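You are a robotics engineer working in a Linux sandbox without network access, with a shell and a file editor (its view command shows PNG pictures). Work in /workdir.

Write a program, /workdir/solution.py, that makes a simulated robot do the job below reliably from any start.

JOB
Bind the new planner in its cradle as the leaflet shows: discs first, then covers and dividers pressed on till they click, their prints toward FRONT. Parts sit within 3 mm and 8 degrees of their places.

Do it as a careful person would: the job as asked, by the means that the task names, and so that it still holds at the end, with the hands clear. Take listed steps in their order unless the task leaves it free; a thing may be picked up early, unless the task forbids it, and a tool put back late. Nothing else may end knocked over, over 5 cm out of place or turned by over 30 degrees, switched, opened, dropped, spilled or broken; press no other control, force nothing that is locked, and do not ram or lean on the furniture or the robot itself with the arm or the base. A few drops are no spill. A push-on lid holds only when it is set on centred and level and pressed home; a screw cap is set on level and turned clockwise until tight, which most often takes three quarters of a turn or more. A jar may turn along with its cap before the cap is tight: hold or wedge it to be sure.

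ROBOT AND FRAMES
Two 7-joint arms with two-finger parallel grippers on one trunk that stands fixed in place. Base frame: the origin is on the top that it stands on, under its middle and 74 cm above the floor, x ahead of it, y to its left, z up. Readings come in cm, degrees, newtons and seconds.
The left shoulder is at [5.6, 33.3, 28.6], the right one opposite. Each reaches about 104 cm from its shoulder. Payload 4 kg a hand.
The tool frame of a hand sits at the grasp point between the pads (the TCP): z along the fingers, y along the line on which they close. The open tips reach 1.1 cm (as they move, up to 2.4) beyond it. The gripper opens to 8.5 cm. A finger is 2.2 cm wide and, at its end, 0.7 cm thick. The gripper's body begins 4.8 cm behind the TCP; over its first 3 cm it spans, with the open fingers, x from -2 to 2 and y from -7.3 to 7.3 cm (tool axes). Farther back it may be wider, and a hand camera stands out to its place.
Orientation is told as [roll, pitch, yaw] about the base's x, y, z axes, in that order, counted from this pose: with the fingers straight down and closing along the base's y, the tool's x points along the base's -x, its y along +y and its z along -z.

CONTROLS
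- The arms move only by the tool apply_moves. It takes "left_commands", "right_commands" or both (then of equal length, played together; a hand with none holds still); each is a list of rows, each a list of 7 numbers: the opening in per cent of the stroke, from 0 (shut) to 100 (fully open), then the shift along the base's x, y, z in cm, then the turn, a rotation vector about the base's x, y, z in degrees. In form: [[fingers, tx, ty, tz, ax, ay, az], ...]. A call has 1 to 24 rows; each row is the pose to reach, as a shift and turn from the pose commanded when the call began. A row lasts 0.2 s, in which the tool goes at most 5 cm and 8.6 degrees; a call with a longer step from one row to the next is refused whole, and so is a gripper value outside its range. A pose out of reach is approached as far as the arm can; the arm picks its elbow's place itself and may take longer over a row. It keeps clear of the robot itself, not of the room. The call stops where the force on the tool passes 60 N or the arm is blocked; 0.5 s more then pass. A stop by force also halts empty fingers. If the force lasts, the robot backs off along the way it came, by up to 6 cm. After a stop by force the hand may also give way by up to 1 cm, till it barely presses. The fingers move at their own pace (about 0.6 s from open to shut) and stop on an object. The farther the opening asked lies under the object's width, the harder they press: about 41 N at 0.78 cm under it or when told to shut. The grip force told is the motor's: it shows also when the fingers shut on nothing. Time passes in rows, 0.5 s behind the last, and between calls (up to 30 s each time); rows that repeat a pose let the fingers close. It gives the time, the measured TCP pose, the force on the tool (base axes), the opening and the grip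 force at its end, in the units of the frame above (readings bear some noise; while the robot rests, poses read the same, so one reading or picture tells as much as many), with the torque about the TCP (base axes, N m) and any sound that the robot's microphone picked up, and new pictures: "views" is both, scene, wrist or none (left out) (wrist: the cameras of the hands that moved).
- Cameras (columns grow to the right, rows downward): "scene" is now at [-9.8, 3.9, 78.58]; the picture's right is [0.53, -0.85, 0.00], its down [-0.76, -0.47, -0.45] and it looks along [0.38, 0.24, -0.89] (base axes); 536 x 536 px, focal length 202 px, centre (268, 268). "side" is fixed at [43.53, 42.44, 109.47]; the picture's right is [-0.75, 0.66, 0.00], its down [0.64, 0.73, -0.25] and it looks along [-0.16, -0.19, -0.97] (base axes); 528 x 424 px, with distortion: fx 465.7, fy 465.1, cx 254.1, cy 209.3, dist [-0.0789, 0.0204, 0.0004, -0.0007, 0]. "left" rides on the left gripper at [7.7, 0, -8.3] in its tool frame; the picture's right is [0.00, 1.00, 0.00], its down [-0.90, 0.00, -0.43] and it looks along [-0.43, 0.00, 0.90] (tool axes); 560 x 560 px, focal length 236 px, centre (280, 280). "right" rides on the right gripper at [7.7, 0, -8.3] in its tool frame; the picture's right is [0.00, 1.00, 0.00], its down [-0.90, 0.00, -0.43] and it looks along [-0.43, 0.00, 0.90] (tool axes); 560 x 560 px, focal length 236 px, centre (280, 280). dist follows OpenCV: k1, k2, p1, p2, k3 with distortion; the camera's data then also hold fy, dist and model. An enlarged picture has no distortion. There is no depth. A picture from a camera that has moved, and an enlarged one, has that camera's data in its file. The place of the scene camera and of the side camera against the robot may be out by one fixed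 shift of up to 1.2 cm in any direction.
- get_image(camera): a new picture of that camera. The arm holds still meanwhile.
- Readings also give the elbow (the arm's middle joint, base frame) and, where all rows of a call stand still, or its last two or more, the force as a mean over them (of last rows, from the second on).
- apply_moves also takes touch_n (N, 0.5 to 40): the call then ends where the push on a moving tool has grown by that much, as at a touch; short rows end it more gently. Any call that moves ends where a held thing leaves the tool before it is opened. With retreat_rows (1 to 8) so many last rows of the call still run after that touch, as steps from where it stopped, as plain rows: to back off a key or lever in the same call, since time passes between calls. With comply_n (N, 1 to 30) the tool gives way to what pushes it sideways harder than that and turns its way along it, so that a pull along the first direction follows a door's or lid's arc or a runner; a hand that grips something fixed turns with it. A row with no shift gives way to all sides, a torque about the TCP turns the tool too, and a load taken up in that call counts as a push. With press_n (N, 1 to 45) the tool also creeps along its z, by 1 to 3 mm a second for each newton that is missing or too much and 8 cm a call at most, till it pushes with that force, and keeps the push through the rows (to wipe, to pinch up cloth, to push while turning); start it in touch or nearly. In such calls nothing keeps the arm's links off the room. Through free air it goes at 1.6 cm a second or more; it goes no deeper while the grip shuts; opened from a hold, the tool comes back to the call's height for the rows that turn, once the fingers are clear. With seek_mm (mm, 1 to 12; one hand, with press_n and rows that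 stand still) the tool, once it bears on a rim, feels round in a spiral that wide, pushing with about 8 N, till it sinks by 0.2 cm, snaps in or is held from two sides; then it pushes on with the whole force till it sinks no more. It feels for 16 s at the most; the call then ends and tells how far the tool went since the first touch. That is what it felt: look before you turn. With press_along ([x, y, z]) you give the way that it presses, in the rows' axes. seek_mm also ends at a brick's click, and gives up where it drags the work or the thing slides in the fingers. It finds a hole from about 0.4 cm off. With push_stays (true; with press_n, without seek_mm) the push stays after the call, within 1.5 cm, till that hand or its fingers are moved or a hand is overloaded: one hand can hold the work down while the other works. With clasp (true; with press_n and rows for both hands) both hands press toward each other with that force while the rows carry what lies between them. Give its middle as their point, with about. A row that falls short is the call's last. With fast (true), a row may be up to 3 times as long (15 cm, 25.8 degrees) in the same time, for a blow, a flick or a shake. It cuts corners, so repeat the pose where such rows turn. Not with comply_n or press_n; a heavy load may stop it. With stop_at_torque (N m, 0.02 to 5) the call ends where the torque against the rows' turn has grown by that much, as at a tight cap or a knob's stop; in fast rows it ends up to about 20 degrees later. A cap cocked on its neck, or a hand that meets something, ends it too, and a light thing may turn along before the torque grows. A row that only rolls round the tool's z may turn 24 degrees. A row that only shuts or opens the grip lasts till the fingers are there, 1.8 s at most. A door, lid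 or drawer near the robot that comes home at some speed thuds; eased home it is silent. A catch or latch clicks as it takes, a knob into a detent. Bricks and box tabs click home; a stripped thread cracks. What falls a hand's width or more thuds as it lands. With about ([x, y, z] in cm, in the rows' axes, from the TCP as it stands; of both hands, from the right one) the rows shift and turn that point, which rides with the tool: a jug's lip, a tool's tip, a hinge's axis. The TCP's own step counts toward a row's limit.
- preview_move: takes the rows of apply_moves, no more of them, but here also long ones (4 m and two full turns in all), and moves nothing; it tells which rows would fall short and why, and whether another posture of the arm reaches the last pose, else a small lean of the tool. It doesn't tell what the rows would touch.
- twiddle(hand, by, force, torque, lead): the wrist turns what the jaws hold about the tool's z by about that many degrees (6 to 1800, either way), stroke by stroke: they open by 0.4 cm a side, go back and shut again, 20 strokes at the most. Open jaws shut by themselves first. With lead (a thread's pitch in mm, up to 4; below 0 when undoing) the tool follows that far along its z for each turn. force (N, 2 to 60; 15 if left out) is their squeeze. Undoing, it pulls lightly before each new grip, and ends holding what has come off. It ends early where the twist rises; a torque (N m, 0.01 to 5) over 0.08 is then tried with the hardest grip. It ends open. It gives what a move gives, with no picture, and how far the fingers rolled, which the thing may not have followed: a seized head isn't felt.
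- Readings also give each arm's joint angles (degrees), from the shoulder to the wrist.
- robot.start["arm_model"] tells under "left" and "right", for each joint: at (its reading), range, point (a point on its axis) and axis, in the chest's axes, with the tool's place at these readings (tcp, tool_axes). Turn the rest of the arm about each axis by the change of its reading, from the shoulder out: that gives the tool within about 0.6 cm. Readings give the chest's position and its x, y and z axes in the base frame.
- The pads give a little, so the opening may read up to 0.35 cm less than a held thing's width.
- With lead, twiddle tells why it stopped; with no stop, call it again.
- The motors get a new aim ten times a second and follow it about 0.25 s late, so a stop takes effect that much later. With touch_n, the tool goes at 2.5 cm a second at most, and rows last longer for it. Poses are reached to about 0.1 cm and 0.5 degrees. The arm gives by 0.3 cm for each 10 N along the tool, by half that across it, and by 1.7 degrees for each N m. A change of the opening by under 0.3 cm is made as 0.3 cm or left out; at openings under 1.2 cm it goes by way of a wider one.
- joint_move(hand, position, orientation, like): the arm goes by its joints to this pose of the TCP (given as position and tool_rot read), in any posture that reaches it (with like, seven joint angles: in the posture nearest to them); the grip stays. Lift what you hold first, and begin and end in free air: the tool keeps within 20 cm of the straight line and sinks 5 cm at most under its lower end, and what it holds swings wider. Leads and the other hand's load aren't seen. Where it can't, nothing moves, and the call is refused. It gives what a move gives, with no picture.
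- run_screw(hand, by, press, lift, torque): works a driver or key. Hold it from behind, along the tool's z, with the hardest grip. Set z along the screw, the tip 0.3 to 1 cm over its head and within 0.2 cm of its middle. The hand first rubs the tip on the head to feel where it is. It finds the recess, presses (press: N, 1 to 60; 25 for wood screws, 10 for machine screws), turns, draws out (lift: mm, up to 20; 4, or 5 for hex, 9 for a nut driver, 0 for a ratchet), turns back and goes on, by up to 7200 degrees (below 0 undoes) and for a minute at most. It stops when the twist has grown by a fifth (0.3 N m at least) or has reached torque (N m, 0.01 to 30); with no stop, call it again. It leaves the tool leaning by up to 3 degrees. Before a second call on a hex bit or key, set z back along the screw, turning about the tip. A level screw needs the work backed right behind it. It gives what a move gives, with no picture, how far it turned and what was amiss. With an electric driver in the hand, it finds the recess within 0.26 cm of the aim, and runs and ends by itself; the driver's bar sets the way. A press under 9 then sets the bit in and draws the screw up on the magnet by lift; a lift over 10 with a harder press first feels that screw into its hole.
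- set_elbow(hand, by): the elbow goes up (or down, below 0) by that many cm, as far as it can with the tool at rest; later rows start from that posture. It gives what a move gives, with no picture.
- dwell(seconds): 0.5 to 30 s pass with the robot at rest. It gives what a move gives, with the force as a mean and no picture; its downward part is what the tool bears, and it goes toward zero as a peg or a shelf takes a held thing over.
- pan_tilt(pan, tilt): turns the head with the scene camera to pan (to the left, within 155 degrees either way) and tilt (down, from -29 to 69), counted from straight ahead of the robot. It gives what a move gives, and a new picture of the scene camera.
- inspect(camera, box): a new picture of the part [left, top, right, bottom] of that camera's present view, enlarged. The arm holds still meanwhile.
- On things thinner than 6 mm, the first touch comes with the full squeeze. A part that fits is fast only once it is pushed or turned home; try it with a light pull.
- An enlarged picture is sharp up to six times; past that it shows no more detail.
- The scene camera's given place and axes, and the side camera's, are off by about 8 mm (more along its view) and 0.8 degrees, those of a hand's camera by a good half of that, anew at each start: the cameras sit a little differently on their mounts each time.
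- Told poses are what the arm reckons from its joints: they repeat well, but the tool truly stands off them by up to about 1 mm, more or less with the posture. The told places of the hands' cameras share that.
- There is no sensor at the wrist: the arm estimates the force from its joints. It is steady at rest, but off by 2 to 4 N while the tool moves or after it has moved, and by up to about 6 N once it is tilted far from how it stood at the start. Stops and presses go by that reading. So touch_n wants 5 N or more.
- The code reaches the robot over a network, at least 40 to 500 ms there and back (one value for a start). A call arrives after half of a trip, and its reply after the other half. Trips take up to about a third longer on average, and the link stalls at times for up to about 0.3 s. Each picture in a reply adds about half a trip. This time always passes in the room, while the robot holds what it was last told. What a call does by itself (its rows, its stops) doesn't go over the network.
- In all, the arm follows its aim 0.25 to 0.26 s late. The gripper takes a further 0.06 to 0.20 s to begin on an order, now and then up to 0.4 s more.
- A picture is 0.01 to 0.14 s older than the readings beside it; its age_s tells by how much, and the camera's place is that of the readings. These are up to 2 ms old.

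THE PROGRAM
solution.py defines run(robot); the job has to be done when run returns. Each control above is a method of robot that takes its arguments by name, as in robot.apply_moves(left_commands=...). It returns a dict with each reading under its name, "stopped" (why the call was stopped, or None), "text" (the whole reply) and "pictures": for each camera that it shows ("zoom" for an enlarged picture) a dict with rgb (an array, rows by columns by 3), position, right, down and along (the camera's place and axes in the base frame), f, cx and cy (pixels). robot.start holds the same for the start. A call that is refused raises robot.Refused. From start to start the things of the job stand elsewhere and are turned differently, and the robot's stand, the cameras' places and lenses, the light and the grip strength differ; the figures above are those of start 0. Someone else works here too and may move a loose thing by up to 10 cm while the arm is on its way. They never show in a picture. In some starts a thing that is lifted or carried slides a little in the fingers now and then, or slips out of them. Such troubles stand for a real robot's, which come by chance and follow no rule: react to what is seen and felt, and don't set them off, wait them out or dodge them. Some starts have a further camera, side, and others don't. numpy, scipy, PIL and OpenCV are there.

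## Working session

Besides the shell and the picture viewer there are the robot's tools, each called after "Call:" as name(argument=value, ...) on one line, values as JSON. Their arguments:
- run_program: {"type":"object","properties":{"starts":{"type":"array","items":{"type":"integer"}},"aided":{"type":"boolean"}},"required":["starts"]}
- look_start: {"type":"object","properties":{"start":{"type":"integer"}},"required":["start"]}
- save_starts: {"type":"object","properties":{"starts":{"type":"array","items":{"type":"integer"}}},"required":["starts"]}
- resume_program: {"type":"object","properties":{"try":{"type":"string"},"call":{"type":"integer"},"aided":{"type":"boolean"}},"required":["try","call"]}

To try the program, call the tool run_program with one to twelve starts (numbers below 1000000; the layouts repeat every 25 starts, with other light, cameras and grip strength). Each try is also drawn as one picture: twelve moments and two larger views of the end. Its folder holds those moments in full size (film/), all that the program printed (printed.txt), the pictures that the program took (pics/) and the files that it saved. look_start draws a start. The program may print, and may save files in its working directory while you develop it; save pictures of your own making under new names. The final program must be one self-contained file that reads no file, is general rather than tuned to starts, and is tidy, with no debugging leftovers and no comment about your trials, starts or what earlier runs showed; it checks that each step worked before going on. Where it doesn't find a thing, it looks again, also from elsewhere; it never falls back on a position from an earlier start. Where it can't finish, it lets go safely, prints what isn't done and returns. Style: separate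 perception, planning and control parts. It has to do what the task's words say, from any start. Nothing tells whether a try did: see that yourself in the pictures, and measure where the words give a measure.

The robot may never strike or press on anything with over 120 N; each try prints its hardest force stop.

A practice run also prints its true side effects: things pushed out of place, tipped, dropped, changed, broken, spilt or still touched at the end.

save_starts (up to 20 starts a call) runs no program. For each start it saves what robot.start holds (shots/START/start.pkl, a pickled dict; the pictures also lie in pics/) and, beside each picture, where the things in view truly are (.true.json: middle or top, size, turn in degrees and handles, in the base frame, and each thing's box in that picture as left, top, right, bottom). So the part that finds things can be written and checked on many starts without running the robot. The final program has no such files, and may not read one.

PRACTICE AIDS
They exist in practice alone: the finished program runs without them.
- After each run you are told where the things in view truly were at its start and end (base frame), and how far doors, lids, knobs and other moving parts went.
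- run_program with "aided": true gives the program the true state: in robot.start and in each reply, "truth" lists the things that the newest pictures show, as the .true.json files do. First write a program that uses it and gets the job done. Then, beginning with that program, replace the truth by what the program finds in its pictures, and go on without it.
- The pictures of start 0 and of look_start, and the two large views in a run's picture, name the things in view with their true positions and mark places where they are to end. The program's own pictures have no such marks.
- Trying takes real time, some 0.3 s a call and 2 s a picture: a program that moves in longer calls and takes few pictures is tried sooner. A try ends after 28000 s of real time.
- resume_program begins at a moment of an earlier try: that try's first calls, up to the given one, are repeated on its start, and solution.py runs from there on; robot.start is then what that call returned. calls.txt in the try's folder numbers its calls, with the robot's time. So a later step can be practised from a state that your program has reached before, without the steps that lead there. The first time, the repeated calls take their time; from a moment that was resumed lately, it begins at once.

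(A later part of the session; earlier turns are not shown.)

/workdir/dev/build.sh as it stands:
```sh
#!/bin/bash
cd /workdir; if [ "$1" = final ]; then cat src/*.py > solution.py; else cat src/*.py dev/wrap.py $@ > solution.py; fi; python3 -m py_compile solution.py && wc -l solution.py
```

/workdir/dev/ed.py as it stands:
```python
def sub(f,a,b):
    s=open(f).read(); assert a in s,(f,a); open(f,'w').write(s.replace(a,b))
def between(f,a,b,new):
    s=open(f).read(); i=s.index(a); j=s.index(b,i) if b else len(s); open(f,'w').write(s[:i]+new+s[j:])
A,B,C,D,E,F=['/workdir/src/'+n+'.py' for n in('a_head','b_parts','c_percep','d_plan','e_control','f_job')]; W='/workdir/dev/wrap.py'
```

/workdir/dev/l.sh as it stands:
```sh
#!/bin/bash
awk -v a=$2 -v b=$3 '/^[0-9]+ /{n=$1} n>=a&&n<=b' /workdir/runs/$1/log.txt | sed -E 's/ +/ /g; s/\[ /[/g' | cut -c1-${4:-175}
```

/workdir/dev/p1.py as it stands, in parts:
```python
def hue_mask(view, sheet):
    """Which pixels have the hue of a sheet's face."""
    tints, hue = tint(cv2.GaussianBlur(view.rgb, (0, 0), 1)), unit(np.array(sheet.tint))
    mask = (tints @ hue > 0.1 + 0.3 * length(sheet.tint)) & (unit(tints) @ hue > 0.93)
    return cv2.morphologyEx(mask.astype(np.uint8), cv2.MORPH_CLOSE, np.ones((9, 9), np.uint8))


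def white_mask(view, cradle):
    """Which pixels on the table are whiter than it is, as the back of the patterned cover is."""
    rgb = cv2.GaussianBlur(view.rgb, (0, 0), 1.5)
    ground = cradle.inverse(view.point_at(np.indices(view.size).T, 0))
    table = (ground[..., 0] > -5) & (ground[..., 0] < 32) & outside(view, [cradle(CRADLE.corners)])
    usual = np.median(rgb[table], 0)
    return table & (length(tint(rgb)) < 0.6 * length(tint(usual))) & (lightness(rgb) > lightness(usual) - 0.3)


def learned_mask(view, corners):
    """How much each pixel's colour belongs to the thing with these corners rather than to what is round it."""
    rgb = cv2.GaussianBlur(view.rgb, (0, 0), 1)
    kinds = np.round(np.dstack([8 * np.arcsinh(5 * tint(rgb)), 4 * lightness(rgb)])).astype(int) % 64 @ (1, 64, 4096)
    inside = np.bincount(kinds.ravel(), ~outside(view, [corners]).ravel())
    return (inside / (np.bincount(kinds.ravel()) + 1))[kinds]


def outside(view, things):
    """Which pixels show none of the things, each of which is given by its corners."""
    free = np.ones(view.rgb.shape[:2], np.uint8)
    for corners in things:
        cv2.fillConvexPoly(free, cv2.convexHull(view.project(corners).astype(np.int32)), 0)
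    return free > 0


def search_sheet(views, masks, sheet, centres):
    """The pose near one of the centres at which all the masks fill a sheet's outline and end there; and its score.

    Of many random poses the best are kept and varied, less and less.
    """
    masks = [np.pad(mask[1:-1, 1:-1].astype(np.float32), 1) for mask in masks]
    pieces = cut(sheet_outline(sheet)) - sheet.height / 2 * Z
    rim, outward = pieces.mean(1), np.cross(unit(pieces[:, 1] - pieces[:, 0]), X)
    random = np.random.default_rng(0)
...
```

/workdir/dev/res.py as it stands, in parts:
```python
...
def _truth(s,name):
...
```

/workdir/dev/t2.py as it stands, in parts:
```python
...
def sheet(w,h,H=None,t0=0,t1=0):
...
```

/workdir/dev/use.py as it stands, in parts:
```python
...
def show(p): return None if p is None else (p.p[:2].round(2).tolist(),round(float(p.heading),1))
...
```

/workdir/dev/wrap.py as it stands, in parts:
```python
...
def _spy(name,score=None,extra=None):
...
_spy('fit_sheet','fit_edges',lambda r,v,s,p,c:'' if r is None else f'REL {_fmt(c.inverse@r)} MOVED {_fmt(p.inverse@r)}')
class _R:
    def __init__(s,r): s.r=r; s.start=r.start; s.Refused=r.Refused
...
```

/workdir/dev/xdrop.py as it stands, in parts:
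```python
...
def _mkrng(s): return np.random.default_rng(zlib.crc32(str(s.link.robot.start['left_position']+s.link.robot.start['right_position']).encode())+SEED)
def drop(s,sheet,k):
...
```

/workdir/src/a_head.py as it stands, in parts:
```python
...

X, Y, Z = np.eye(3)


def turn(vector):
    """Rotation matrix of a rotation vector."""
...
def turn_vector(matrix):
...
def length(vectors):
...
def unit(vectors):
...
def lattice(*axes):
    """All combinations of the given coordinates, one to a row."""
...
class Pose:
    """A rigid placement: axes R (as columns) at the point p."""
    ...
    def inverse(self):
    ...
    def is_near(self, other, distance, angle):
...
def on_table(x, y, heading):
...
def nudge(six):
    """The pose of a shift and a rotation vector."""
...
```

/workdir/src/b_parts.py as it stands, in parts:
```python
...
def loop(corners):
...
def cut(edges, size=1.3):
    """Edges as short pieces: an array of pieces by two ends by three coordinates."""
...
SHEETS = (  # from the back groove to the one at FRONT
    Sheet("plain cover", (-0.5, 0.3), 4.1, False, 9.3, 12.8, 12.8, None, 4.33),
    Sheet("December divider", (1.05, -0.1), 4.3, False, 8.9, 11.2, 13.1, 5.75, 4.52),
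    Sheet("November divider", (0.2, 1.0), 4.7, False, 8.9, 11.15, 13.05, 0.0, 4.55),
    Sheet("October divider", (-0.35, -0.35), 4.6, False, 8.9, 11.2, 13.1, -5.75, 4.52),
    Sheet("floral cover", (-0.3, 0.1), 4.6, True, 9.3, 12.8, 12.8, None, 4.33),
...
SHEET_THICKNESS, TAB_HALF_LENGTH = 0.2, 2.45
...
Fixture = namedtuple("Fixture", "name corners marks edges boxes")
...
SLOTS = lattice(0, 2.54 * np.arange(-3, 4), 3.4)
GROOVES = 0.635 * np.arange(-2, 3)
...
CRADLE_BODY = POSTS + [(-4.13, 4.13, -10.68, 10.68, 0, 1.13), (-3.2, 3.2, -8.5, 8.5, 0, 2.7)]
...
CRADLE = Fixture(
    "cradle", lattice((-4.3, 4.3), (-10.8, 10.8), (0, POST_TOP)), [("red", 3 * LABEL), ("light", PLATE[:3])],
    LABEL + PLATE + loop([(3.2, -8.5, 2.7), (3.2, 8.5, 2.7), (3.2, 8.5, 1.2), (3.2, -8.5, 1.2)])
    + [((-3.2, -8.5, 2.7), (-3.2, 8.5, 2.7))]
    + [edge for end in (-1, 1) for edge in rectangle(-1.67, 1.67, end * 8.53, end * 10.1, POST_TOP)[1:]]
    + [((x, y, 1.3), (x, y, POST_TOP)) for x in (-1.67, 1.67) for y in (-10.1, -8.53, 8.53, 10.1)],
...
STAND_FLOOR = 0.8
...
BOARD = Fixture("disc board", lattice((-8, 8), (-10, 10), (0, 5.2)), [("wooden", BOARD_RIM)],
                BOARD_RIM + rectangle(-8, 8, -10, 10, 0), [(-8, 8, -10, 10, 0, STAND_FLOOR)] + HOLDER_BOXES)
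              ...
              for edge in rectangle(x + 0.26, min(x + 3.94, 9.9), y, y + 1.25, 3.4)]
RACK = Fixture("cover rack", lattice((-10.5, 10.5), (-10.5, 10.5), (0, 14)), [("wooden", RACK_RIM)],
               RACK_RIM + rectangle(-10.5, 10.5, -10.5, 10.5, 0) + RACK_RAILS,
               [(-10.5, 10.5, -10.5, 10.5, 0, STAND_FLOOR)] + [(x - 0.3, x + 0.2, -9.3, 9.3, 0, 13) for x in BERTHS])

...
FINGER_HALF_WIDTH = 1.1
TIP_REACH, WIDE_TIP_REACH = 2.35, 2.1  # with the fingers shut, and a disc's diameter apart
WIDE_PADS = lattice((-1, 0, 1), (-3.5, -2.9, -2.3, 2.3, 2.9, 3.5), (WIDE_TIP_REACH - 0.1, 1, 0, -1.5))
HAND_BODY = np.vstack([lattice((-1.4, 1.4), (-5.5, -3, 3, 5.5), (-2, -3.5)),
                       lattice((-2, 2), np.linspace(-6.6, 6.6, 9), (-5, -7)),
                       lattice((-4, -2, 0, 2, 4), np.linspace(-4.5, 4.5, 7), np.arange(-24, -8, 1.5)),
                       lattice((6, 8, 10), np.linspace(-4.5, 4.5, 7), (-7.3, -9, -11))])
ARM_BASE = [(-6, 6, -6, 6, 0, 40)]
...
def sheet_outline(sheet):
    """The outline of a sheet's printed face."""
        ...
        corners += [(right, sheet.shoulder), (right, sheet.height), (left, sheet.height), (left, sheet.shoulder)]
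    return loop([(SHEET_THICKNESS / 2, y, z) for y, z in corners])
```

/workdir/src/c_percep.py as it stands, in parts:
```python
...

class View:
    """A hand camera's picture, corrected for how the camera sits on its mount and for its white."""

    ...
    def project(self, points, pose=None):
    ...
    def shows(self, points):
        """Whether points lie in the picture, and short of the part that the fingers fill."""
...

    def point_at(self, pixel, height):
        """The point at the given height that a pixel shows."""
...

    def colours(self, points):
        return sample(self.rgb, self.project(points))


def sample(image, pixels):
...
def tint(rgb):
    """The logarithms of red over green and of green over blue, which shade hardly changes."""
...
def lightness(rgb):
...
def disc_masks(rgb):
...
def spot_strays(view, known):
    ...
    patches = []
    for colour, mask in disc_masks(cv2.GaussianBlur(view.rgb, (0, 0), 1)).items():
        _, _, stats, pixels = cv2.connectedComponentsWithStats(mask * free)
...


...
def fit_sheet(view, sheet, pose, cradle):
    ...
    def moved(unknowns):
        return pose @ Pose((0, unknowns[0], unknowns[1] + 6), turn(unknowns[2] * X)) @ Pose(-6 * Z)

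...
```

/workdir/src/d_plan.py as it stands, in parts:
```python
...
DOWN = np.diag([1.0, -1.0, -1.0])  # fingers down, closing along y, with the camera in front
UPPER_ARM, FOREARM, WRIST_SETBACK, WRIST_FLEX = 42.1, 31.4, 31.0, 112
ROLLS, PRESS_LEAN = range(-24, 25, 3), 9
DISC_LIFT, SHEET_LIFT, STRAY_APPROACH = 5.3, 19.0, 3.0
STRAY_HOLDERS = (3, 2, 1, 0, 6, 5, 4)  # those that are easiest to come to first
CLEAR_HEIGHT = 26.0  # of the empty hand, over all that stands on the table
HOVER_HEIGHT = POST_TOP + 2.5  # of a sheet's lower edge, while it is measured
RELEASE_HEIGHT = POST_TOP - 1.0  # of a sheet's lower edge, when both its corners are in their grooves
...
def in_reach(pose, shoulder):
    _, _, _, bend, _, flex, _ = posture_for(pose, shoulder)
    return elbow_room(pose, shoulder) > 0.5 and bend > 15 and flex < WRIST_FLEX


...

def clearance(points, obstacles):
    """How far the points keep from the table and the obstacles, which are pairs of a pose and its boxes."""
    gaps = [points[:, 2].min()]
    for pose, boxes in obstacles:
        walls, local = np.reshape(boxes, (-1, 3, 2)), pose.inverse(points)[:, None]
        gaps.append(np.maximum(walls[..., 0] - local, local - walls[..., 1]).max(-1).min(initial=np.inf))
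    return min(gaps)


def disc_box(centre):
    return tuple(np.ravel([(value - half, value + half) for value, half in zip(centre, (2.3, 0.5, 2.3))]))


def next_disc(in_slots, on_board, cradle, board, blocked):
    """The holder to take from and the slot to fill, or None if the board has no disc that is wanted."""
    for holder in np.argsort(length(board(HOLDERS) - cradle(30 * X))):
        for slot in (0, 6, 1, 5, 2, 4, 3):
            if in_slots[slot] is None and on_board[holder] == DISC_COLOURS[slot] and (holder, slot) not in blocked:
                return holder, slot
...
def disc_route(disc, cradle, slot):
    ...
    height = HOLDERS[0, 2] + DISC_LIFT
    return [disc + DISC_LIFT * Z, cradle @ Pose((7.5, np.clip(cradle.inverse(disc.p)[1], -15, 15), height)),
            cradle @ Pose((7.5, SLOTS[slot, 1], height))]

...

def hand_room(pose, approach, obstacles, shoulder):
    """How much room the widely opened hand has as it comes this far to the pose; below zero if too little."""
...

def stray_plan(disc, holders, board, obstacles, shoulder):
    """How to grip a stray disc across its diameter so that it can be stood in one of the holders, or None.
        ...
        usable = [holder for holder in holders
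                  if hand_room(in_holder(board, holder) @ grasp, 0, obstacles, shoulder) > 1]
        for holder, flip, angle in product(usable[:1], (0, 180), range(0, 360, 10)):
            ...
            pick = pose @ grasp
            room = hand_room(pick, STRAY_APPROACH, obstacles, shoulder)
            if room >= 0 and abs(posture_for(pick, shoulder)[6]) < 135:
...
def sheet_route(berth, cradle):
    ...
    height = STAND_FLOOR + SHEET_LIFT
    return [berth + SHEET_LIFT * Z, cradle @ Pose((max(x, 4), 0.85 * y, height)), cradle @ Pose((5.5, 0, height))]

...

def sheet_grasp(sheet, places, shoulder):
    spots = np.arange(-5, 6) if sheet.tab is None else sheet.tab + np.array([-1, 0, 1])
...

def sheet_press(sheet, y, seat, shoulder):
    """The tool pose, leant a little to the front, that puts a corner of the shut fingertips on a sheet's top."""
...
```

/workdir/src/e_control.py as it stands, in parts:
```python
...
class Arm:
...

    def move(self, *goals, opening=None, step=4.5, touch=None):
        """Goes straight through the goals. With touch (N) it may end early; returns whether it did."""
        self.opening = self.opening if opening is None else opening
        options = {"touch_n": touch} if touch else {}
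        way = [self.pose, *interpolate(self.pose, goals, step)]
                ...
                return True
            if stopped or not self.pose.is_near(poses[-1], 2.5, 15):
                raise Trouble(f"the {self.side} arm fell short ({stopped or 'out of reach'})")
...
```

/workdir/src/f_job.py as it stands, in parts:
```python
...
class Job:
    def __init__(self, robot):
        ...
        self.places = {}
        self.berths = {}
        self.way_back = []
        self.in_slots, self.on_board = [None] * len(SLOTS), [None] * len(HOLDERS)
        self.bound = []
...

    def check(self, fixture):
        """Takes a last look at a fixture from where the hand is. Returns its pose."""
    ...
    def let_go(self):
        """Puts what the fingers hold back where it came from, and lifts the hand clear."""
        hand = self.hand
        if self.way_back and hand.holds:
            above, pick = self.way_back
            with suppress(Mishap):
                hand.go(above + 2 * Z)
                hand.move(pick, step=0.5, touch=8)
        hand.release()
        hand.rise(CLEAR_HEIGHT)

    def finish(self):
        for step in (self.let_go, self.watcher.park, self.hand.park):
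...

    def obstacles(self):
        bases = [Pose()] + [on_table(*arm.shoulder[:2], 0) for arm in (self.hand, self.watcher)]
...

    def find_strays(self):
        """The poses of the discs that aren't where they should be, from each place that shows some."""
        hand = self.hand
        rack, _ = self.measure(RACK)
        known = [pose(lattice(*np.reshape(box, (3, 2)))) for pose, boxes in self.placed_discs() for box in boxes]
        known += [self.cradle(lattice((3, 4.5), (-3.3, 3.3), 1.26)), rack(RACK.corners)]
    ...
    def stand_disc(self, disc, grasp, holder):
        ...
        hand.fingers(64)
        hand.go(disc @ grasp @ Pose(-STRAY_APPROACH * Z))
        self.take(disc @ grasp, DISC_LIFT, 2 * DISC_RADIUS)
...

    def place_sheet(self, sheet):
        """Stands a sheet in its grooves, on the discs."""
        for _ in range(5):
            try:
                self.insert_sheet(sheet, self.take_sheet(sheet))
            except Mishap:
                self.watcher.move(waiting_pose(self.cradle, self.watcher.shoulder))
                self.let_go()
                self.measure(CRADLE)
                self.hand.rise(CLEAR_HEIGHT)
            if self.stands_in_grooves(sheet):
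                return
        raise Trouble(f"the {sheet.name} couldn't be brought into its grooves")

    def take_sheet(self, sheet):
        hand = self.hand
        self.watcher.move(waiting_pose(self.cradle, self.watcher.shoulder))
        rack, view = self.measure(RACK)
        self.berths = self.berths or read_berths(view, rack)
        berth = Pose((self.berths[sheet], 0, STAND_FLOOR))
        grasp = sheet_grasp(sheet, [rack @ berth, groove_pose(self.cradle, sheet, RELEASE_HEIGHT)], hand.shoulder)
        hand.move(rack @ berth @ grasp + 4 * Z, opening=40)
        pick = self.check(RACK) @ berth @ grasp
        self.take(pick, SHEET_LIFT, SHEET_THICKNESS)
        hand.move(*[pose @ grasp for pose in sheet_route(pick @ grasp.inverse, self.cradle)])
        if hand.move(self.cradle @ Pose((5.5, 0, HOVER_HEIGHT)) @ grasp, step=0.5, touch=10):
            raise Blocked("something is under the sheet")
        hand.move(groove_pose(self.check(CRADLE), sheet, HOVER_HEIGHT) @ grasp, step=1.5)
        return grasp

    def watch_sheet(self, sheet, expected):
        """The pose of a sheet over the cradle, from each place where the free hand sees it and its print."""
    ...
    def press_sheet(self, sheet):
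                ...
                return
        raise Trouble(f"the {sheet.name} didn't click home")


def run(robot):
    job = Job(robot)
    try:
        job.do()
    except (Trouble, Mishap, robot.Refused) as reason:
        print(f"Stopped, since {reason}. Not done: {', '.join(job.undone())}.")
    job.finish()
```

View /tmp/a.png

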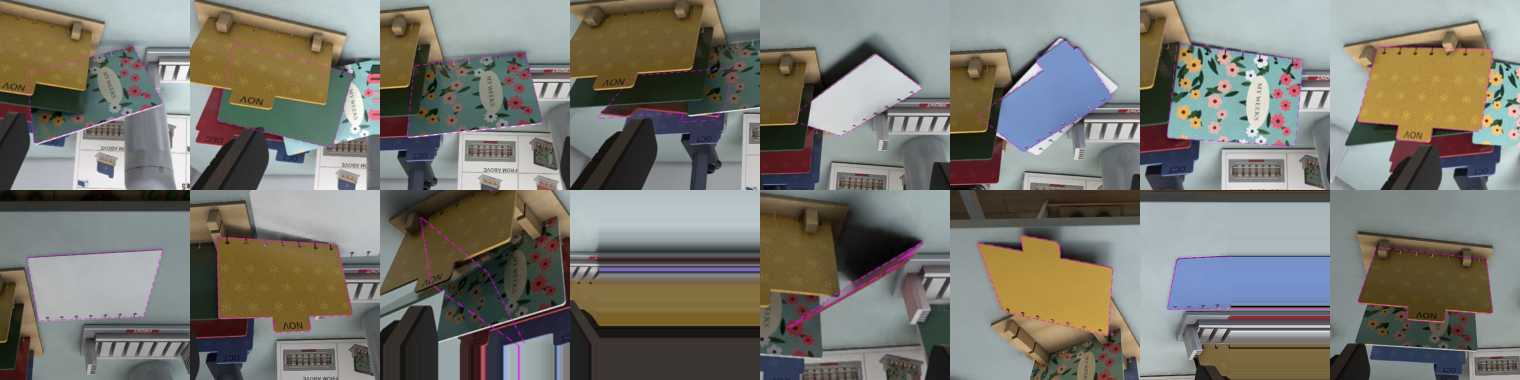

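```bash
cd /workdir && cp -r src /tmp/src_before_recovery && python3 - <<'EOF'
exec(open('dev/ed.py').read())
# ---- parts
sub(B,'''WIDE_PADS = lattice((-1, 0, 1), (-3.5, -2.9, -2.3, 2.3, 2.9, 3.5), (WIDE_TIP_REACH - 0.1, 1, 0, -1.5))
''','''NARROW_PADS = lattice((-1, 0, 1), (-1.9, -1.2, -0.5, 0.5, 1.2, 1.9), (TIP_REACH - 0.1, 1, 0, -1.5))
WIDE_PADS = lattice((-1, 0, 1), (-3.5, -2.9, -2.3, 2.3, 2.9, 3.5), (WIDE_TIP_REACH - 0.1, 1, 0, -1.5))
OPEN_PADS = lattice((-1, 0, 1), (-5, -4.3, 4.3, 5), (OPEN_TIP_REACH - 0.1, 0, -1.5))
''')
sub(B,'TIP_REACH, WIDE_TIP_REACH = 2.35, 2.1  # with the fingers shut, and a disc\'s diameter apart',
      'TIP_REACH, WIDE_TIP_REACH, OPEN_TIP_REACH = 2.35, 2.1, 1.1  # with the fingers shut, a disc apart, and fully open')
sub(B,'''RACK = Fixture("cover rack"''','''RACK_BODY = [(-10.5, 10.5, -10.5, 10.5, 0, STAND_FLOOR)] + [(-9.9, 9.9, y, y + 1.25, 0, 3.4) for y in (-7, 5.75)]
RACK = Fixture("cover rack"''')
sub(B,'''               [(-10.5, 10.5, -10.5, 10.5, 0, STAND_FLOOR)] + [(x - 0.3''','''               RACK_BODY[:1] + [(x - 0.3''')
sub(B,'''    return loop([(SHEET_THICKNESS / 2, y, z) for y, z in corners])
''','''    return loop([(SHEET_THICKNESS / 2, y, z) for y, z in corners])


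def about_middle(sheet, change):
    """A change of pose that is told about a sheet's middle, in the sheet's frame."""
    return Pose(sheet.height / 2 * Z) @ change @ Pose(-sheet.height / 2 * Z)
''')
sub(A,'''X, Y, Z = np.eye(3)
''','''X, Y, Z = np.eye(3)
FLIPS = np.array([0 * X, 180 * X, 180 * Y, 180 * Z])
''')
# ---- perception
between(C,'    def point_at','    def colours','''    def point_at(self, pixels, height):
        """The points at the given height that the pixels show."""
        rays = np.insert(pixels - self.centre, 2, self.f, -1) @ self.pose.R.T
        return self.pose.p + rays * (height - self.pose.p[2]) / np.minimum(rays[..., 2:], -1)

    def free_of(self, things):
        """Which pixels show none of the things, each of which is given by its corners."""
        free = np.ones(self.rgb.shape[:2], np.uint8)
        for corners in things:
            cv2.fillConvexPoly(free, cv2.convexHull(self.project(corners).astype(np.int32)), 0)
        return free

''')
between(C,'    free = np.ones(view.rgb.shape[:2], np.uint8)\n    for corners in known','    for colour, mask in disc_masks(cv2','    free, patches = view.free_of(known), []\n')
sub(C,'pose @ Pose((0, unknowns[0], unknowns[1] + 6), turn(unknowns[2] * X)) @ Pose(-6 * Z)','pose @ about_middle(sheet, nudge([0, *unknowns, 0, 0]))')
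s=open(C).read().rstrip('\n')+'''


def hue_mask(view, sheet):
    """Which pixels have the hue of a sheet's face."""
    tints, hue = tint(cv2.GaussianBlur(view.rgb, (0, 0), 1)), unit(np.array(sheet.tint))
    mask = (tints @ hue > 0.1 + 0.3 * length(sheet.tint)) & (unit(tints) @ hue > 0.93)
    return cv2.morphologyEx(mask.astype(np.uint8), cv2.MORPH_CLOSE, np.ones((9, 9), np.uint8))


def white_mask(view, cradle):
    """Which pixels on the table are whiter than it is, as the back of the patterned cover is."""
    rgb = cv2.GaussianBlur(view.rgb, (0, 0), 1.5)
    ahead = cradle.inverse(view.point_at(np.indices(view.size).T, 0))[..., 0]
    table = (ahead > -5) & (ahead < 32) & (view.free_of([cradle(CRADLE.corners)]) > 0)
    usual = np.median(rgb[table], 0)
    return table & (length(tint(rgb)) < 0.6 * length(tint(usual))) & (lightness(rgb) > lightness(usual) - 0.3)


def search_sheet(views, masks, sheet, centres):
    """The pose near one of the centres at which the masks fill a sheet's outline and end there; and its score.

    Of many random poses the best are kept and varied, less and less.
    """
    masks = [np.pad(mask[1:-1, 1:-1].astype(np.float32), 1) for mask in masks]
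    pieces = cut(sheet_outline(sheet)) - sheet.height / 2 * Z
    rim, outward = pieces.mean(1), np.cross(unit(pieces[:, 1] - pieces[:, 0]), X)
    turns = Rotation.from_quat(RANDOM.normal(size=(len(centres), 4)))
    for reach in np.geomspace(3, 0.1, 30):
        margin = (0.15 + reach / 2) * outward
        probes = np.stack([rim - margin, 0.6 * rim, rim + margin, rim])[:, None] @ turns.inv().as_matrix()
        probes += centres[:, None]
        filled = np.mean([sample(mask, view.project(probes[:3])) for view, mask in zip(views, masks)], (0, 3))
        scores = (0.8, 0.2, -0.7) @ filled + 0.05 * np.minimum(probes[3, ..., 2].min(1), 0)
        best = np.argsort(-scores)[:50].repeat(16)
        found = Pose(centres[best[0]], turns[best[0]].as_matrix()) @ Pose(-sheet.height / 2 * Z), scores.max()
        steps = RANDOM.normal(0, reach, (len(best), 6)) * RANDOM.random((len(best), 1))
        flips = Rotation.from_rotvec(RANDOM.choice(FLIPS, len(best)), degrees=True)
        centres, turns = centres[best] + steps[:, :3], Rotation.from_rotvec(steps[:, 3:] / 5) * turns[best] * flips
    return found


def fit_outline(views, sheet, pose):
    """The pose near the given one at which a sheet's outline lies on the views' edges, and the share that does."""
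    faces = [cut(sheet_outline(sheet)) * (np.sign(pose.inverse(view.pose.p)[0]), 1, 1) for view in views]

    def sketch(six):
        return [view.project((pose @ about_middle(sheet, nudge(six)))(face)) for view, face in zip(views, faces)]

    shift, share = fit_edges([view.rgb for view in views], sketch, (0.5, 0.5, 0.5, 3, 3, 3), (8, 6, 4, 3, 3))
    return pose @ about_middle(sheet, nudge(shift)), share


def spot_sheet(views, sheet, cradle):
    """The likeliest pose of a sheet that lies or leans anyhow."""
    middle = np.mean([view.pose.p[1] for view in views])
    centres = lattice(np.arange(10, 46, 1.5), middle + np.arange(-30, 30, 1.5), np.arange(0, 15, 2))
    choices, found = [[hue_mask(view, sheet) for view in views]], []
    if sheet.patterned:
        choices.append([white_mask(view, cradle) for view in views])
    for masks in 3 * choices:
        pose, score = search_sheet(views, masks, sheet, centres)
        pose, share = fit_outline(views, sheet, pose)
        found.append((pose, score * share))
    return max(found, key=lambda fit: fit[1])[0]


def notch_contrast(view, pose):
    """How much the places of a sheet's notches differ from those beside them."""
    shades = np.log(view.colours(pose(SLOTS * Y + lattice(0, (-0.6, 0, 0.6), 0.8)[:, None])) + 6)
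    return np.median(length(np.diff(shades, axis=0)).min(0))


def shows_print(view, sheet, pose):
    """Whether there is ink on the side of a divider's tab, or of a cover, that the view shows."""
    y, half, z = (0, 7, (3, 11)) if sheet.tab is None else (sheet.tab, 1.6, (11.6, 12.4))
    shades = lightness(view.colours(pose(lattice(0, np.linspace(y - half, y + half, 50), np.linspace(*z, 8)))))
    return np.median(shades) - np.percentile(shades, 8) > 0.3


def fit_loose_sheet(views, sheet, rough):
    """The exact pose of a sheet that is about at the given one, though maybe another way round; or None."""
    frontal = max(views, key=lambda view: abs(unit(rough.inverse(view.pose.p) - sheet.height / 2 * Z)[0]))
    fits = []
    for flip in FLIPS:
        pose, share = fit_outline(views, sheet, rough @ about_middle(sheet, Pose(R=turn(flip))))
        faces_view = pose.inverse(frontal.pose.p)[0] > 0
        print_agrees = sheet is SHEETS[0] or shows_print(frontal, sheet, pose) == faces_view
        notches = min(np.mean([notch_contrast(view, pose) for view in views]), 0.3)
        fits.append((share + 0.1 * print_agrees + 0.5 * notches + 0.01 * np.trace(pose.R), pose, share))
    _, pose, share = max(fits, key=lambda fit: fit[0])
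    return pose if share > 0.55 else None


def find_table_edge(views, cradle):
    """The x of the table's front edge: the one line at its height on which all the views agree."""
    places = cradle.p[0] + np.arange(10, 35, 0.1)
    ground = lattice(places, cradle.p[1] + np.arange(-25, 26), 0).reshape(len(places), -1, 3)
    shades = np.log([view.colours(ground) + 6 for view in views])
    return places[np.median(length(shades[:, 6:] - shades[:, :-6]), 2).min(0).argmax() + 3]


'''
open(C,'w').write(s)
sub(C,'''class View:''','''RANDOM = np.random.default_rng(0)


class View:''')
# ---- planning
between(D,'def clearance','def disc_box','''def clearance(points, obstacles):
    """How far the points keep from the obstacles, which are pairs of a pose and its boxes."""
    gaps = []
    for pose, boxes in obstacles:
        walls, local = np.reshape(boxes, (-1, 3, 2)), pose.inverse(points)[:, None]
        gaps.append(np.maximum(walls[..., 0] - local, local - walls[..., 1]).max(-1).min(initial=np.inf))
    return min(gaps)


def sheet_boxes(sheet, x, z):
    """The boxes of a sheet that stands across x with its foot at z."""
    body = (x - 0.4, x + 0.4, -sheet.half_length, sheet.half_length, z, z + sheet.shoulder)
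    if sheet.tab is None:
        return [body]
    return [body, (*body[:2], sheet.tab - TAB_HALF_LENGTH, sheet.tab + TAB_HALF_LENGTH, z, z + sheet.height)]


''')
between(D,'def hand_room','def stray_plan','''def hand_room(pose, pads, approach, obstacles, shoulder):
    """How much room the hand has as it comes this far to the pose; below zero if too little."""
    start = pose @ Pose(-approach * Z)
    if not all(in_reach(stop, shoulder) for stop in (pose, start + 6 * Z)):
        return -1
    fingers = clearance(np.vstack([pose(pads), start(pads)]), obstacles)
    body = clearance(np.vstack([pose(HAND_BODY), start(HAND_BODY)]), obstacles) if fingers > -0.05 else -1
    return min(body, 2) + 4 * min(fingers, 0.3) if body > 0.2 else -1


''')
sub(D,'@ grasp, 0, obstacles, shoulder) > 1]','@ grasp, WIDE_PADS, 0, obstacles, shoulder) > 1]')
sub(D,'hand_room(pick, STRAY_APPROACH,','hand_room(pick, WIDE_PADS, APPROACH,')
sub(D,'SHEET_LIFT, STRAY_APPROACH','SHEET_LIFT, APPROACH'); sub(F,'STRAY_APPROACH','APPROACH')
sub(D,'''    _, _, _, bend, _, flex, _ = posture_for(pose, shoulder)
    return elbow_room(pose, shoulder) > 0.5 and bend > 15 and flex < WRIST_FLEX''','''    _, _, _, bend, _, flex, roll = posture_for(pose, shoulder)
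    return elbow_room(pose, shoulder) > 0.5 and bend > 15 and flex < WRIST_FLEX and abs(roll) < WRIST_ROLL''')
sub(D,'WRIST_FLEX = 42.1, 31.4, 31.0, 112','WRIST_FLEX, WRIST_ROLL = 42.1, 31.4, 31.0, 112, 165')
between(D,'def sheet_grasp','def sheet_press','''def top_grasps(sheet, rolls):
    """The grasps by which a sheet can be stood in its grooves."""
    spots = np.arange(-5, 6) if sheet.tab is None else sheet.tab + np.array([-1, 0, 1])
    return [over_sheet(y, sheet.height - grip_depth(sheet), roll) for y, roll in product(spots, rolls)]


''')
s=open(D).read().rstrip('\n')+'''


def rim_grasps(sheet):
    """Grasps all round a sheet."""
    grasps = []
    for a, b in cut(sheet_outline(sheet._replace(tab=None)), 3.5):
        along = unit(a - b)
        edge = Pose((a + b) / 2 * (0, 1, 1), np.transpose([X, along, np.cross(X, along)]))
        grasps += [edge @ over_sheet(0, -2.5, roll) for roll in (-40, -20, 0, 20, 40)]
    return grasps


def sheet_lookouts(point, shoulder):
    """Places from which to see a loose sheet near the point from several sides."""
    poses = [Pose((np.clip(point[0], 24, 31) + x, point[1] + y, z), leaning(lean))
             for x, y, z, lean in ((10, -18, 32, 10), (1, 0, 38, 0), (10, 18, 32, 10), (20, 0, 26, 25))]
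    return [pose for pose in poses if in_reach(pose, shoulder)]


def pinch_plan(pose, grasps, obstacles, shoulder, tried):
    """The best of the grasps, with the camera on either side, for a sheet at this pose, and the tool's pose; or None.

    The fingers may come at a slant to the sheet, which then swings into line as it is lifted.
    """
    plans = []
    for grasp, side, slant in product(grasps, (0, 180), (0, 15, -15, 30, -30)):
        grasp = grasp @ Pose(R=turn(side * Z))
        pick = pose @ grasp @ Pose(1.5 * Z, turn(slant * X)) @ Pose(-1.5 * Z)
        if pick.R[2, 2] < 0.05 and not any(pick.is_near(other, 1.5, 20) for other in tried):
            room = hand_room(pick, NARROW_PADS, APPROACH, obstacles, shoulder)
            if room >= 0:
                off_centre = length(grasp.inverse(6 * Z)[:2])
                plans.append((room - 0.06 * abs(slant) - pick.R[2, 2] - 0.1 * off_centre, grasp, pick))
    return max(plans, key=lambda plan: plan[0])[1:] if plans else None


def lifting_route(pick, pose, shoulder):
    """The tool's way up with a loose sheet: first along its slope, then to where it may swing freely over the table."""
    normal = pose.R[:, 0]
    out = pick + (2 * Z + 12 * (Z - normal * normal[2]))
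    return [out, raised(Pose((min(out.p[0], 32), *out.p[1:]), out.R), SWING_HEIGHT, shoulder)]


def laying_route(sheet, grasp, cradle, camera_side):
    """The tool's way down till a sheet, however it is held, leans with its far edge on the table before the cradle."""
    held = Pose(R=turn(45 * Y) @ turn(90 * camera_side * Z) @ DOWN) @ grasp.inverse
    corners = held(sheet_outline(sheet))[:, 0]
    down = (held + (cradle(7 * X) - (corners[:, 0].min(), corners[:, 1].mean(), corners[:, 2].min()))) @ grasp
    return [down + 5 * Z, down]


def sliding_route(sheet, pose, cradle, edge):
    """The open fingertips' way as they slide a lying sheet off what it rests on, or its top over the table's edge."""
    start, normal = pose(5.6 * Z), pose.R[:, 0]
    if start[2] > 0.6:
        across = (np.degrees(np.arctan2(normal[1], normal[0])) + 90) % 180 - 90
        stops = [(*start[:2], across), (edge - 7, start[1], across)]
    else:
        half_turn = np.degrees(np.arctan2(pose.R[1, 2], pose.R[0, 2])) / 2
        stops = [(*start[:2], half_turn), (edge - 6, start[1], half_turn), (edge - 6, cradle.p[1], half_turn),
                 (edge - 6, cradle.p[1], 0), (edge - 6, cradle.p[1], -half_turn), (edge - 3.3, cradle.p[1], -half_turn)]
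    return [Pose((x, y, start[2] + OPEN_TIP_REACH), turn(angle * Z) @ DOWN) for x, y, angle in stops]


'''
open(D,'w').write(s)
sub(D,'HOVER_HEIGHT = POST','SWING_HEIGHT = 40.0  # of a hand that holds a sheet anyhow\nHOVER_HEIGHT = POST')
# ---- control
sub(E,'step=4.5, touch=None):\n        """Goes straight through the goals. With touch (N) it may end early; returns whether it did."""',
 'step=4.5, touch=None, press=None):\n        """Goes straight through the goals, bearing on with press (N). Returns whether a touch (N) ended it early."""')
sub(E,'options = {"touch_n": touch} if touch else {}','options = {name: force for name, force in (("touch_n", touch), ("press_n", press)) if force}')
sub(E,'if stopped or not self.pose.is_near(poses[-1], 2.5, 15):','if stopped or not (press or self.pose.is_near(poses[-1], 2.5, 15)):')
# ---- job
sub(F,'        self.berths = {}\n','        self.berths, self.table_edge = {}, np.inf\n')
sub(F,'''        hand.release()
        hand.rise(CLEAR_HEIGHT)
''','''        hand.release()
        hand.move(hand.pose @ Pose(-APPROACH * Z), step=1.5)
        hand.rise(CLEAR_HEIGHT)
''')
between(F,'    def obstacles','    def find_strays','''    def obstacles(self, loose_sheet=None):
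        """All that the hand has to keep clear of."""
        bases = [Pose()] + [on_table(*arm.shoulder[:2], 0) for arm in (self.hand, self.watcher)]
        bound = [box for sheet, x in zip(self.bound, GROOVES) for box in sheet_boxes(sheet, x, sheet.seat)]
        waiting = [box for sheet, x in self.berths.items() if sheet not in self.bound and sheet is not loose_sheet
                   for box in sheet_boxes(sheet, x, STAND_FLOOR)]
        return (self.placed_discs() + [(base, ARM_BASE) for base in bases]
                + [(Pose(), [(-np.inf, self.table_edge, -np.inf, np.inf, -np.inf, 0)]),
                   (self.cradle, CRADLE_BODY + bound), (self.places[RACK.name], RACK_BODY + waiting),
                   (self.places[BOARD.name], BOARD.boxes)])

''')
sub(F,'        rack, _ = self.measure(RACK)\n','        rack = self.measure_rack()\n')
sub(F,'    def check(self, fixture):','''    def measure_rack(self):
        rack, view = self.measure(RACK)
        self.berths = self.berths or read_berths(view, rack)
        return rack

    def check(self, fixture):''')
between(F,'    def place_sheet','    def watch_sheet','''    def place_sheet(self, sheet):
        """Stands a sheet in its grooves, on the discs."""
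        tried = []
        for attempt in range(6):
            try:
                self.make_room()
                grasp = attempt and self.retrieve_sheet(sheet, tried) or self.take_sheet(sheet)
                self.insert_sheet(sheet, grasp)
            except Mishap:
                self.make_room()
                self.let_go()
            if self.stands_in_grooves(sheet):
                return
        raise Trouble(f"the {sheet.name} couldn't be brought into its grooves")

    def make_room(self):
        self.watcher.move(waiting_pose(self.cradle, self.watcher.shoulder))

    def take_sheet(self, sheet):
        """Brings a sheet from its berth to the front of the cradle. Returns the grasp."""
        hand, rack = self.hand, self.measure_rack()
        berth = Pose((self.berths[sheet], 0, STAND_FLOOR))
        places = [rack @ berth, groove_pose(self.cradle, sheet, RELEASE_HEIGHT)]
        grasp = roomiest(top_grasps(sheet, ROLLS), places, hand.shoulder)
        hand.move(rack @ berth @ grasp + 4 * Z, opening=40)
        pick = self.check(RACK) @ berth @ grasp
        self.take(pick, SHEET_LIFT, SHEET_THICKNESS)
        hand.move(*[pose @ grasp for pose in sheet_route(pick @ grasp.inverse, self.cradle)])
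        return grasp

''')
sub(F,'''        hand = self.hand
        corners = lattice(0, (-sheet.half_length''','''        hand = self.hand
        if hand.move(self.cradle @ Pose((FRONT_GAP, 0, HOVER_HEIGHT)) @ grasp, step=0.5, touch=10):
            raise Blocked("something is under the sheet")
        hand.move(groove_pose(self.check(CRADLE), sheet, HOVER_HEIGHT) @ grasp, step=1.5)
        corners = lattice(0, (-sheet.half_length''')
sub(D,'cradle @ Pose((5.5, 0, height))]','\n            cradle @ Pose((FRONT_GAP, 0, height))]'); sub(D,'height)), \n','height)),\n')
sub(D,'SWING_HEIGHT = 40','FRONT_GAP = 5.5  # from the cradle\'s middle to a sheet that comes down before it\nSWING_HEIGHT = 40')
sub(F,'''didn't click home")
''','''didn't click home")

    # ---- Sheets that have slipped out of the fingers

    def look_round(self, point, corners=None):
        views = []
        for lookout in sheet_lookouts(point, self.hand.shoulder):
            self.hand.go(lookout)
            views.append(self.hand.look(corners))
        return views

    def find_sheet(self, sheet):
        """The pose of a loose sheet, or None."""
        self.hand.fingers(100)
        for point in (self.cradle.p + self.places[RACK.name].p) / 2, self.cradle.p, self.places[RACK.name].p:
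            views = self.look_round(point)
            rough = spot_sheet(views, sheet, self.cradle)
            corners = rough(lattice((-1, 1), (-11, 11), (-2, 15)))
            pose = fit_loose_sheet(self.look_round(corners.mean(0), corners), sheet, rough)
            if pose:
                self.table_edge = find_table_edge(views, self.cradle)
                return pose
        return None

    def retrieve_sheet(self, sheet, tried):
        """Brings a loose sheet to the front of the cradle. Returns the grasp, or None if the sheet isn't seen.

        Where its top can't be gripped, it is first laid flat and slid till its top juts over the table's edge.
        """
        hand, groove = self.hand, groove_pose(self.cradle, sheet, RELEASE_HEIGHT)
        fitting = [grasp for grasp in top_grasps(sheet, ROLLS[::2]) if elbow_room(groove @ grasp, hand.shoulder) > 1]
        for _ in range(6):
            pose = self.find_sheet(sheet)
            if not pose:
                return None
            obstacles = self.obstacles(sheet)
            plan = pinch_plan(pose, fitting, obstacles, hand.shoulder, tried)
            if plan:
                self.lift_sheet(sheet, pose, *plan)
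                hand.go(self.cradle @ Pose((FRONT_GAP, 0, STAND_FLOOR + SHEET_LIFT)) @ plan[0])
                return plan[0]
            route = sliding_route(sheet, pose, self.cradle, self.table_edge)
            if (abs(pose.R[2, 0]) > 0.9 and not any(route[0].is_near(other, 1, 10) for other in tried)
                    and hand_room(route[0], OPEN_PADS, APPROACH, obstacles, hand.shoulder) >= 0):
                tried.append(route[0])
                self.slide_sheet(route)
                continue
            plan = pinch_plan(pose, rim_grasps(sheet), obstacles, hand.shoulder, tried)
            if not plan:
                break
            self.lift_sheet(sheet, pose, *plan)
            self.let_go()
        raise Trouble(f"the {sheet.name} lies where the fingers can't take it")

    def lift_sheet(self, sheet, pose, grasp, pick):
        hand = self.hand
        hand.fingers(28)
        hand.go(pick @ Pose(-APPROACH * Z))
        self.take(pick, SHEET_LIFT, SHEET_THICKNESS)
        self.way_back = laying_route(sheet, grasp, self.cradle, 1 if pick.R[1, 0] > 0 else -1)
        hand.move(*lifting_route(pick, pose, hand.shoulder), step=2)
        hand.check_hold(SHEET_THICKNESS)

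    def slide_sheet(self, route):
        hand = self.hand
        hand.go(route[0] + 1.5 * Z)
        if hand.move(route[0] + -1.0 * Z, step=0.2, touch=6):
            hand.move(*[pose + (hand.pose.p - route[0].p) * Z for pose in route[1:]], step=0.5, press=9)
        hand.move(hand.pose + 5 * Z, step=1.5)
''')
sub(F,'        tried = []\n        for attempt','        self.tried = []\n        for attempt'); sub(F,'self.retrieve_sheet(sheet, tried)','self.retrieve_sheet(sheet)'); sub(F,'(self, sheet, tried)','(self, sheet)')
sub(F,'shoulder, tried)','shoulder, self.tried)'); sub(F,'other in tried','other in self.tried'); sub(F,'                tried.append(route[0])\n','')
sub(F,'''        hand.go(route[0] + 1.5 * Z)''','''        self.tried.append(route[0])
        hand.go(route[0] + 1.5 * Z)'''); sub(F,'''        hand.fingers(28)''','''        self.tried.append(pick)
        hand.fingers(28)'''); sub(F,'        self.way_back = []\n        self.in_slots','        self.way_back, self.tried = [], []\n        self.in_slots')
sub(W,"class _R:","""_spy('spot_sheet'); _spy('find_table_edge'); _spy('pinch_plan',None,lambda r,p,*a:r and f'slant {turn_vector((p@r[0]).R.T@r[1].R)[0]:.0f}')
_spy('fit_loose_sheet',None,lambda r,v,s,p:r and f"mid {r(s.height/2*Z)} n {r.R[:,0]} up {r.R[:,2]} share {fit_outline(v,s,r)[1]:.2f} TRUE {[(t['centre'],t['tilt']) for t in _ST['job'].link.readings.get('truth',[]) if s.name.lower() in t['name']]}")
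class _R:""")
open('dev/x7.py','w').write('''
# practice only: every sheet is let go once on its way; no discs, no pressing
_ts=Job.take_sheet; _DN=set()
def _take(s,sheet):
    if sheet in _DN or SHEETS.index(sheet) not in WHICH: return _ts(s,sheet)
    _DN.add(sheet); drop(s,sheet,int(s.rng.integers(*ROWS)))
Job.take_sheet=_take
_gr=Job.get_ready
def _g(s): s.rng=_mkrng(s); _gr(s)
Job.get_ready=_g
SEED=0; ROWS=(7,11); WHICH=(0,1,2,3,4)
''')
EOF
grep -n "attempt and" src/f_job.py; python3 dev/res.py 023_start115 85 <(cat <<'EOF'
def _exp(s):
    s.places[BOARD.name]=on_table(22,-58,0); s.bound=list(SHEETS[:3]); s.retrieve_sheet(SHEETS[3]); _truth(s,'october')
Job.finish=lambda s:None
EOF
)
```

```text
257:                grasp = attempt and self.retrieve_sheet(sheet) or self.take_sheet(sheet)
1593 solution.py
```

Call:
resume_program(try="023_start115", call=85, aided=true)

```text
start 115: the program ran to its end; ended at 201 s after 27 calls; force stops 0; side effects: none; picture: runs/027_start115/film.png
truly, at the start (base frame, cm): binding cradle middle [18.0, -32.0, 3.6], turned 90.0 degrees; gold binding disc middle [26.9, -56.1, 3.0], turned 177.0 degrees; red binding disc middle [26.2, -69.6, 3.0], turned 177.0 degrees; gold binding disc middle [18.8, -57.9, 3.0], turned 177.0 degrees; red binding disc middle [18.5, -62.4, 3.0], turned 177.0 degrees; gold binding disc middle [26.4, -65.1, 3.0], turned 177.0 degrees; red binding disc middle [26.6, -60.6, 3.0], turned 177.0 degrees; gold binding disc middle [18.3, -66.9, 3.0], turned 177.0 degrees; plain cover middle [26.7, -0.2, 7.2], turned 96.0 degrees; december divider middle [18.4, -1.1, 7.4], turned 96.0 degrees; november divider middle [30.5, 0.2, 7.3], turned 96.0 degrees; october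 divider middle [13.8, -1.6, 7.4], turned 96.0 degrees; floral cover middle [22.5, -0.7, 7.2], turned 96.0 degrees; disc board middle [22.4, -62.6, 1.0], turned 87.0 degrees
truly, at the end (base frame, cm): binding cradle middle [18.0, -32.0, 3.6], turned 90.0 degrees; gold binding disc middle [26.9, -56.1, 3.0], turned 177.0 degrees; red binding disc middle [26.2, -69.6, 3.0], turned 177.0 degrees; gold binding disc middle [18.8, -57.9, 3.0], turned 177.0 degrees; red binding disc middle [18.5, -62.4, 3.0], turned 177.0 degrees; gold binding disc middle [26.4, -65.1, 3.0], turned 177.0 degrees; red binding disc middle [26.6, -60.6, 3.0], turned 177.0 degrees; gold binding disc middle [18.3, -66.9, 3.0], turned 177.0 degrees; plain cover middle [16.8, -32.0, 10.8], turned 90.0 degrees; december divider middle [17.4, -32.0, 11.2], turned 90.0 degrees; november divider middle [18.0, -32.0, 11.2], turned 90.0 degrees; october divider middle [29.8, -26.1, 0.1], turned 94.0 degrees; floral cover middle [22.6, -0.7, 7.2], turned 96.0 degrees; cover rack middle [22.4, -0.7, 1.7], turned 96.0 degrees
Stopped, since the October divider lies where the fingers can't take it. Not done: gold disc 1, red disc 2, gold disc 3, red disc 4, gold disc 5, red disc 6, gold disc 7, October divider, floral cover.
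```

```bash
cd /workdir; dev/l.sh 027_start115 0 27 260 | grep -v "look_round [lr] "
```

```text
1 get_image left __init__ 
2 get_image right __init__ 
3 find_sheet r 172.3 [44.54, -6.6, 26.04] [0.0, -24.8, -179.8] F [-1.4, -0.7, 2.1] gap 8.51 q [30 40 6 62 -14 101 -24]
6 get_image right look_round 
9 get_image right look_round 
12 get_image right look_round 
15 get_image right look_round 
 * spot_sheet <[23.33 -26.55 0.14] [-3.16 90.57 2.45]> 
18 inspect right look_round 
21 inspect right look_round 
24 inspect right look_round 
27 inspect right look_round 
 * fit_loose_sheet <[23.34 -26.58 0.09] [-2.9 89.68 2.74]> mid [29.88 -26.17 0.13] n [0.01 -0. -1. ] up [1. 0.06 0. ] share 0.90 TRUE [([29.8, -26.1, 0.1], 90)]
 * find_table_edge 42.12 
 * pinch_plan None None
 * pinch_plan None None
 !! Trouble the October divider lies where the fingers can't take it ['<lambda>', '_exp', 'retrieve_sheet']
END [None, None, None, None, None, None, None] ['plain cover', 'December divider', 'November divider'] 201.1
```

```bash
cd /workdir && python3 - <<'EOF'
exec(open('dev/ed.py').read())
between(D,'def sliding_route',None,'''def sliding_route(pose, cradle, edge):
    """The open fingertips' way as they slide a lying sheet out onto free table, or its top over the table's edge."""
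    (x, y, z), normal, free = pose(5.6 * Z), pose.R[:, 0] * np.sign(pose.R[2, 0]), edge - 6
    if z > 0.6 or x < free - 4:
        level = np.degrees(np.arctan(normal[1] / (normal[0] + 0.05)))
        stops = [(x, y, level), (free, y, level)]
    else:
        half, middle = np.degrees(np.arctan2(pose.R[1, 2], pose.R[0, 2])) / 2, cradle.p[1]
        stops = [(x, y, half), (free, y, half), (free, middle, half), (free, middle, 0), (free, middle, -half),
                 (edge - 3.3, middle, -half)]
    fingertips = Pose(R=leaning(15)) @ Pose((0.1 - FINGER_HALF_WIDTH, 0, -OPEN_TIP_REACH))
    return [(on_table(*stop) + z * Z) @ fingertips for stop in stops]


''')
sub(F,'sliding_route(sheet, pose,','sliding_route(pose,')
open('dev/x8.py','w').write('''def _exp(s):
    s.places[BOARD.name]=on_table(22,-62,0); s.bound=list(SHEETS[:3]); s.retrieve_sheet(SHEETS[3]); _truth(s,'october')
Job.finish=lambda s:None
''')
EOF
python3 dev/res.py 023_start115 85 dev/x8.py
```

```text
1594 solution.py
```

Call:
resume_program(try="023_start115", call=85, aided=true)

```text
start 115: the program ran to its end; ended at 421 s after 190 calls; force stops 0; side effects: pl oct on the floor; picture: runs/028_start115/film.png
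truly, at the start (base frame, cm): binding cradle middle [18.0, -32.0, 3.6], turned 90.0 degrees; gold binding disc middle [26.9, -56.1, 3.0], turned 177.0 degrees; red binding disc middle [26.2, -69.6, 3.0], turned 177.0 degrees; gold binding disc middle [18.8, -57.9, 3.0], turned 177.0 degrees; red binding disc middle [18.5, -62.4, 3.0], turned 177.0 degrees; gold binding disc middle [26.4, -65.1, 3.0], turned 177.0 degrees; red binding disc middle [26.6, -60.6, 3.0], turned 177.0 degrees; gold binding disc middle [18.3, -66.9, 3.0], turned 177.0 degrees; plain cover middle [26.7, -0.2, 7.2], turned 96.0 degrees; december divider middle [18.4, -1.1, 7.4], turned 96.0 degrees; november divider middle [30.5, 0.2, 7.3], turned 96.0 degrees; october divider middle [13.8, -1.6, 7.4], turned 96.0 degrees; floral cover middle [22.5, -0.7, 7.2], turned 96.0 degrees; disc board middle [22.4, -62.6, 1.0], turned 87.0 degrees
truly, at the end (base frame, cm): binding cradle middle [18.0, -32.0, 3.6], turned 90.0 degrees; gold binding disc middle [26.9, -56.1, 3.0], turned 177.0 degrees; red binding disc middle [26.2, -69.6, 3.0], turned 177.0 degrees; gold binding disc middle [18.8, -57.9, 3.0], turned 177.0 degrees; red binding disc middle [18.5, -62.4, 3.0], turned 177.0 degrees; gold binding disc middle [26.4, -65.1, 3.0], turned 177.0 degrees; red binding disc middle [26.6, -60.6, 3.0], turned 177.0 degrees; gold binding disc middle [18.3, -66.9, 3.0], turned 177.0 degrees; plain cover middle [16.8, -32.0, 10.8], turned 90.0 degrees; december divider middle [17.4, -32.0, 11.2], turned 90.0 degrees; november divider middle [18.0, -32.0, 11.2], turned 90.0 degrees; october divider middle [34.5, 7.2, -73.9], turned -74.0 degrees; floral cover middle [22.6, -0.7, 7.2], turned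 96.0 degrees; cover rack middle [22.4, -0.7, 1.7], turned 96.0 degrees
```

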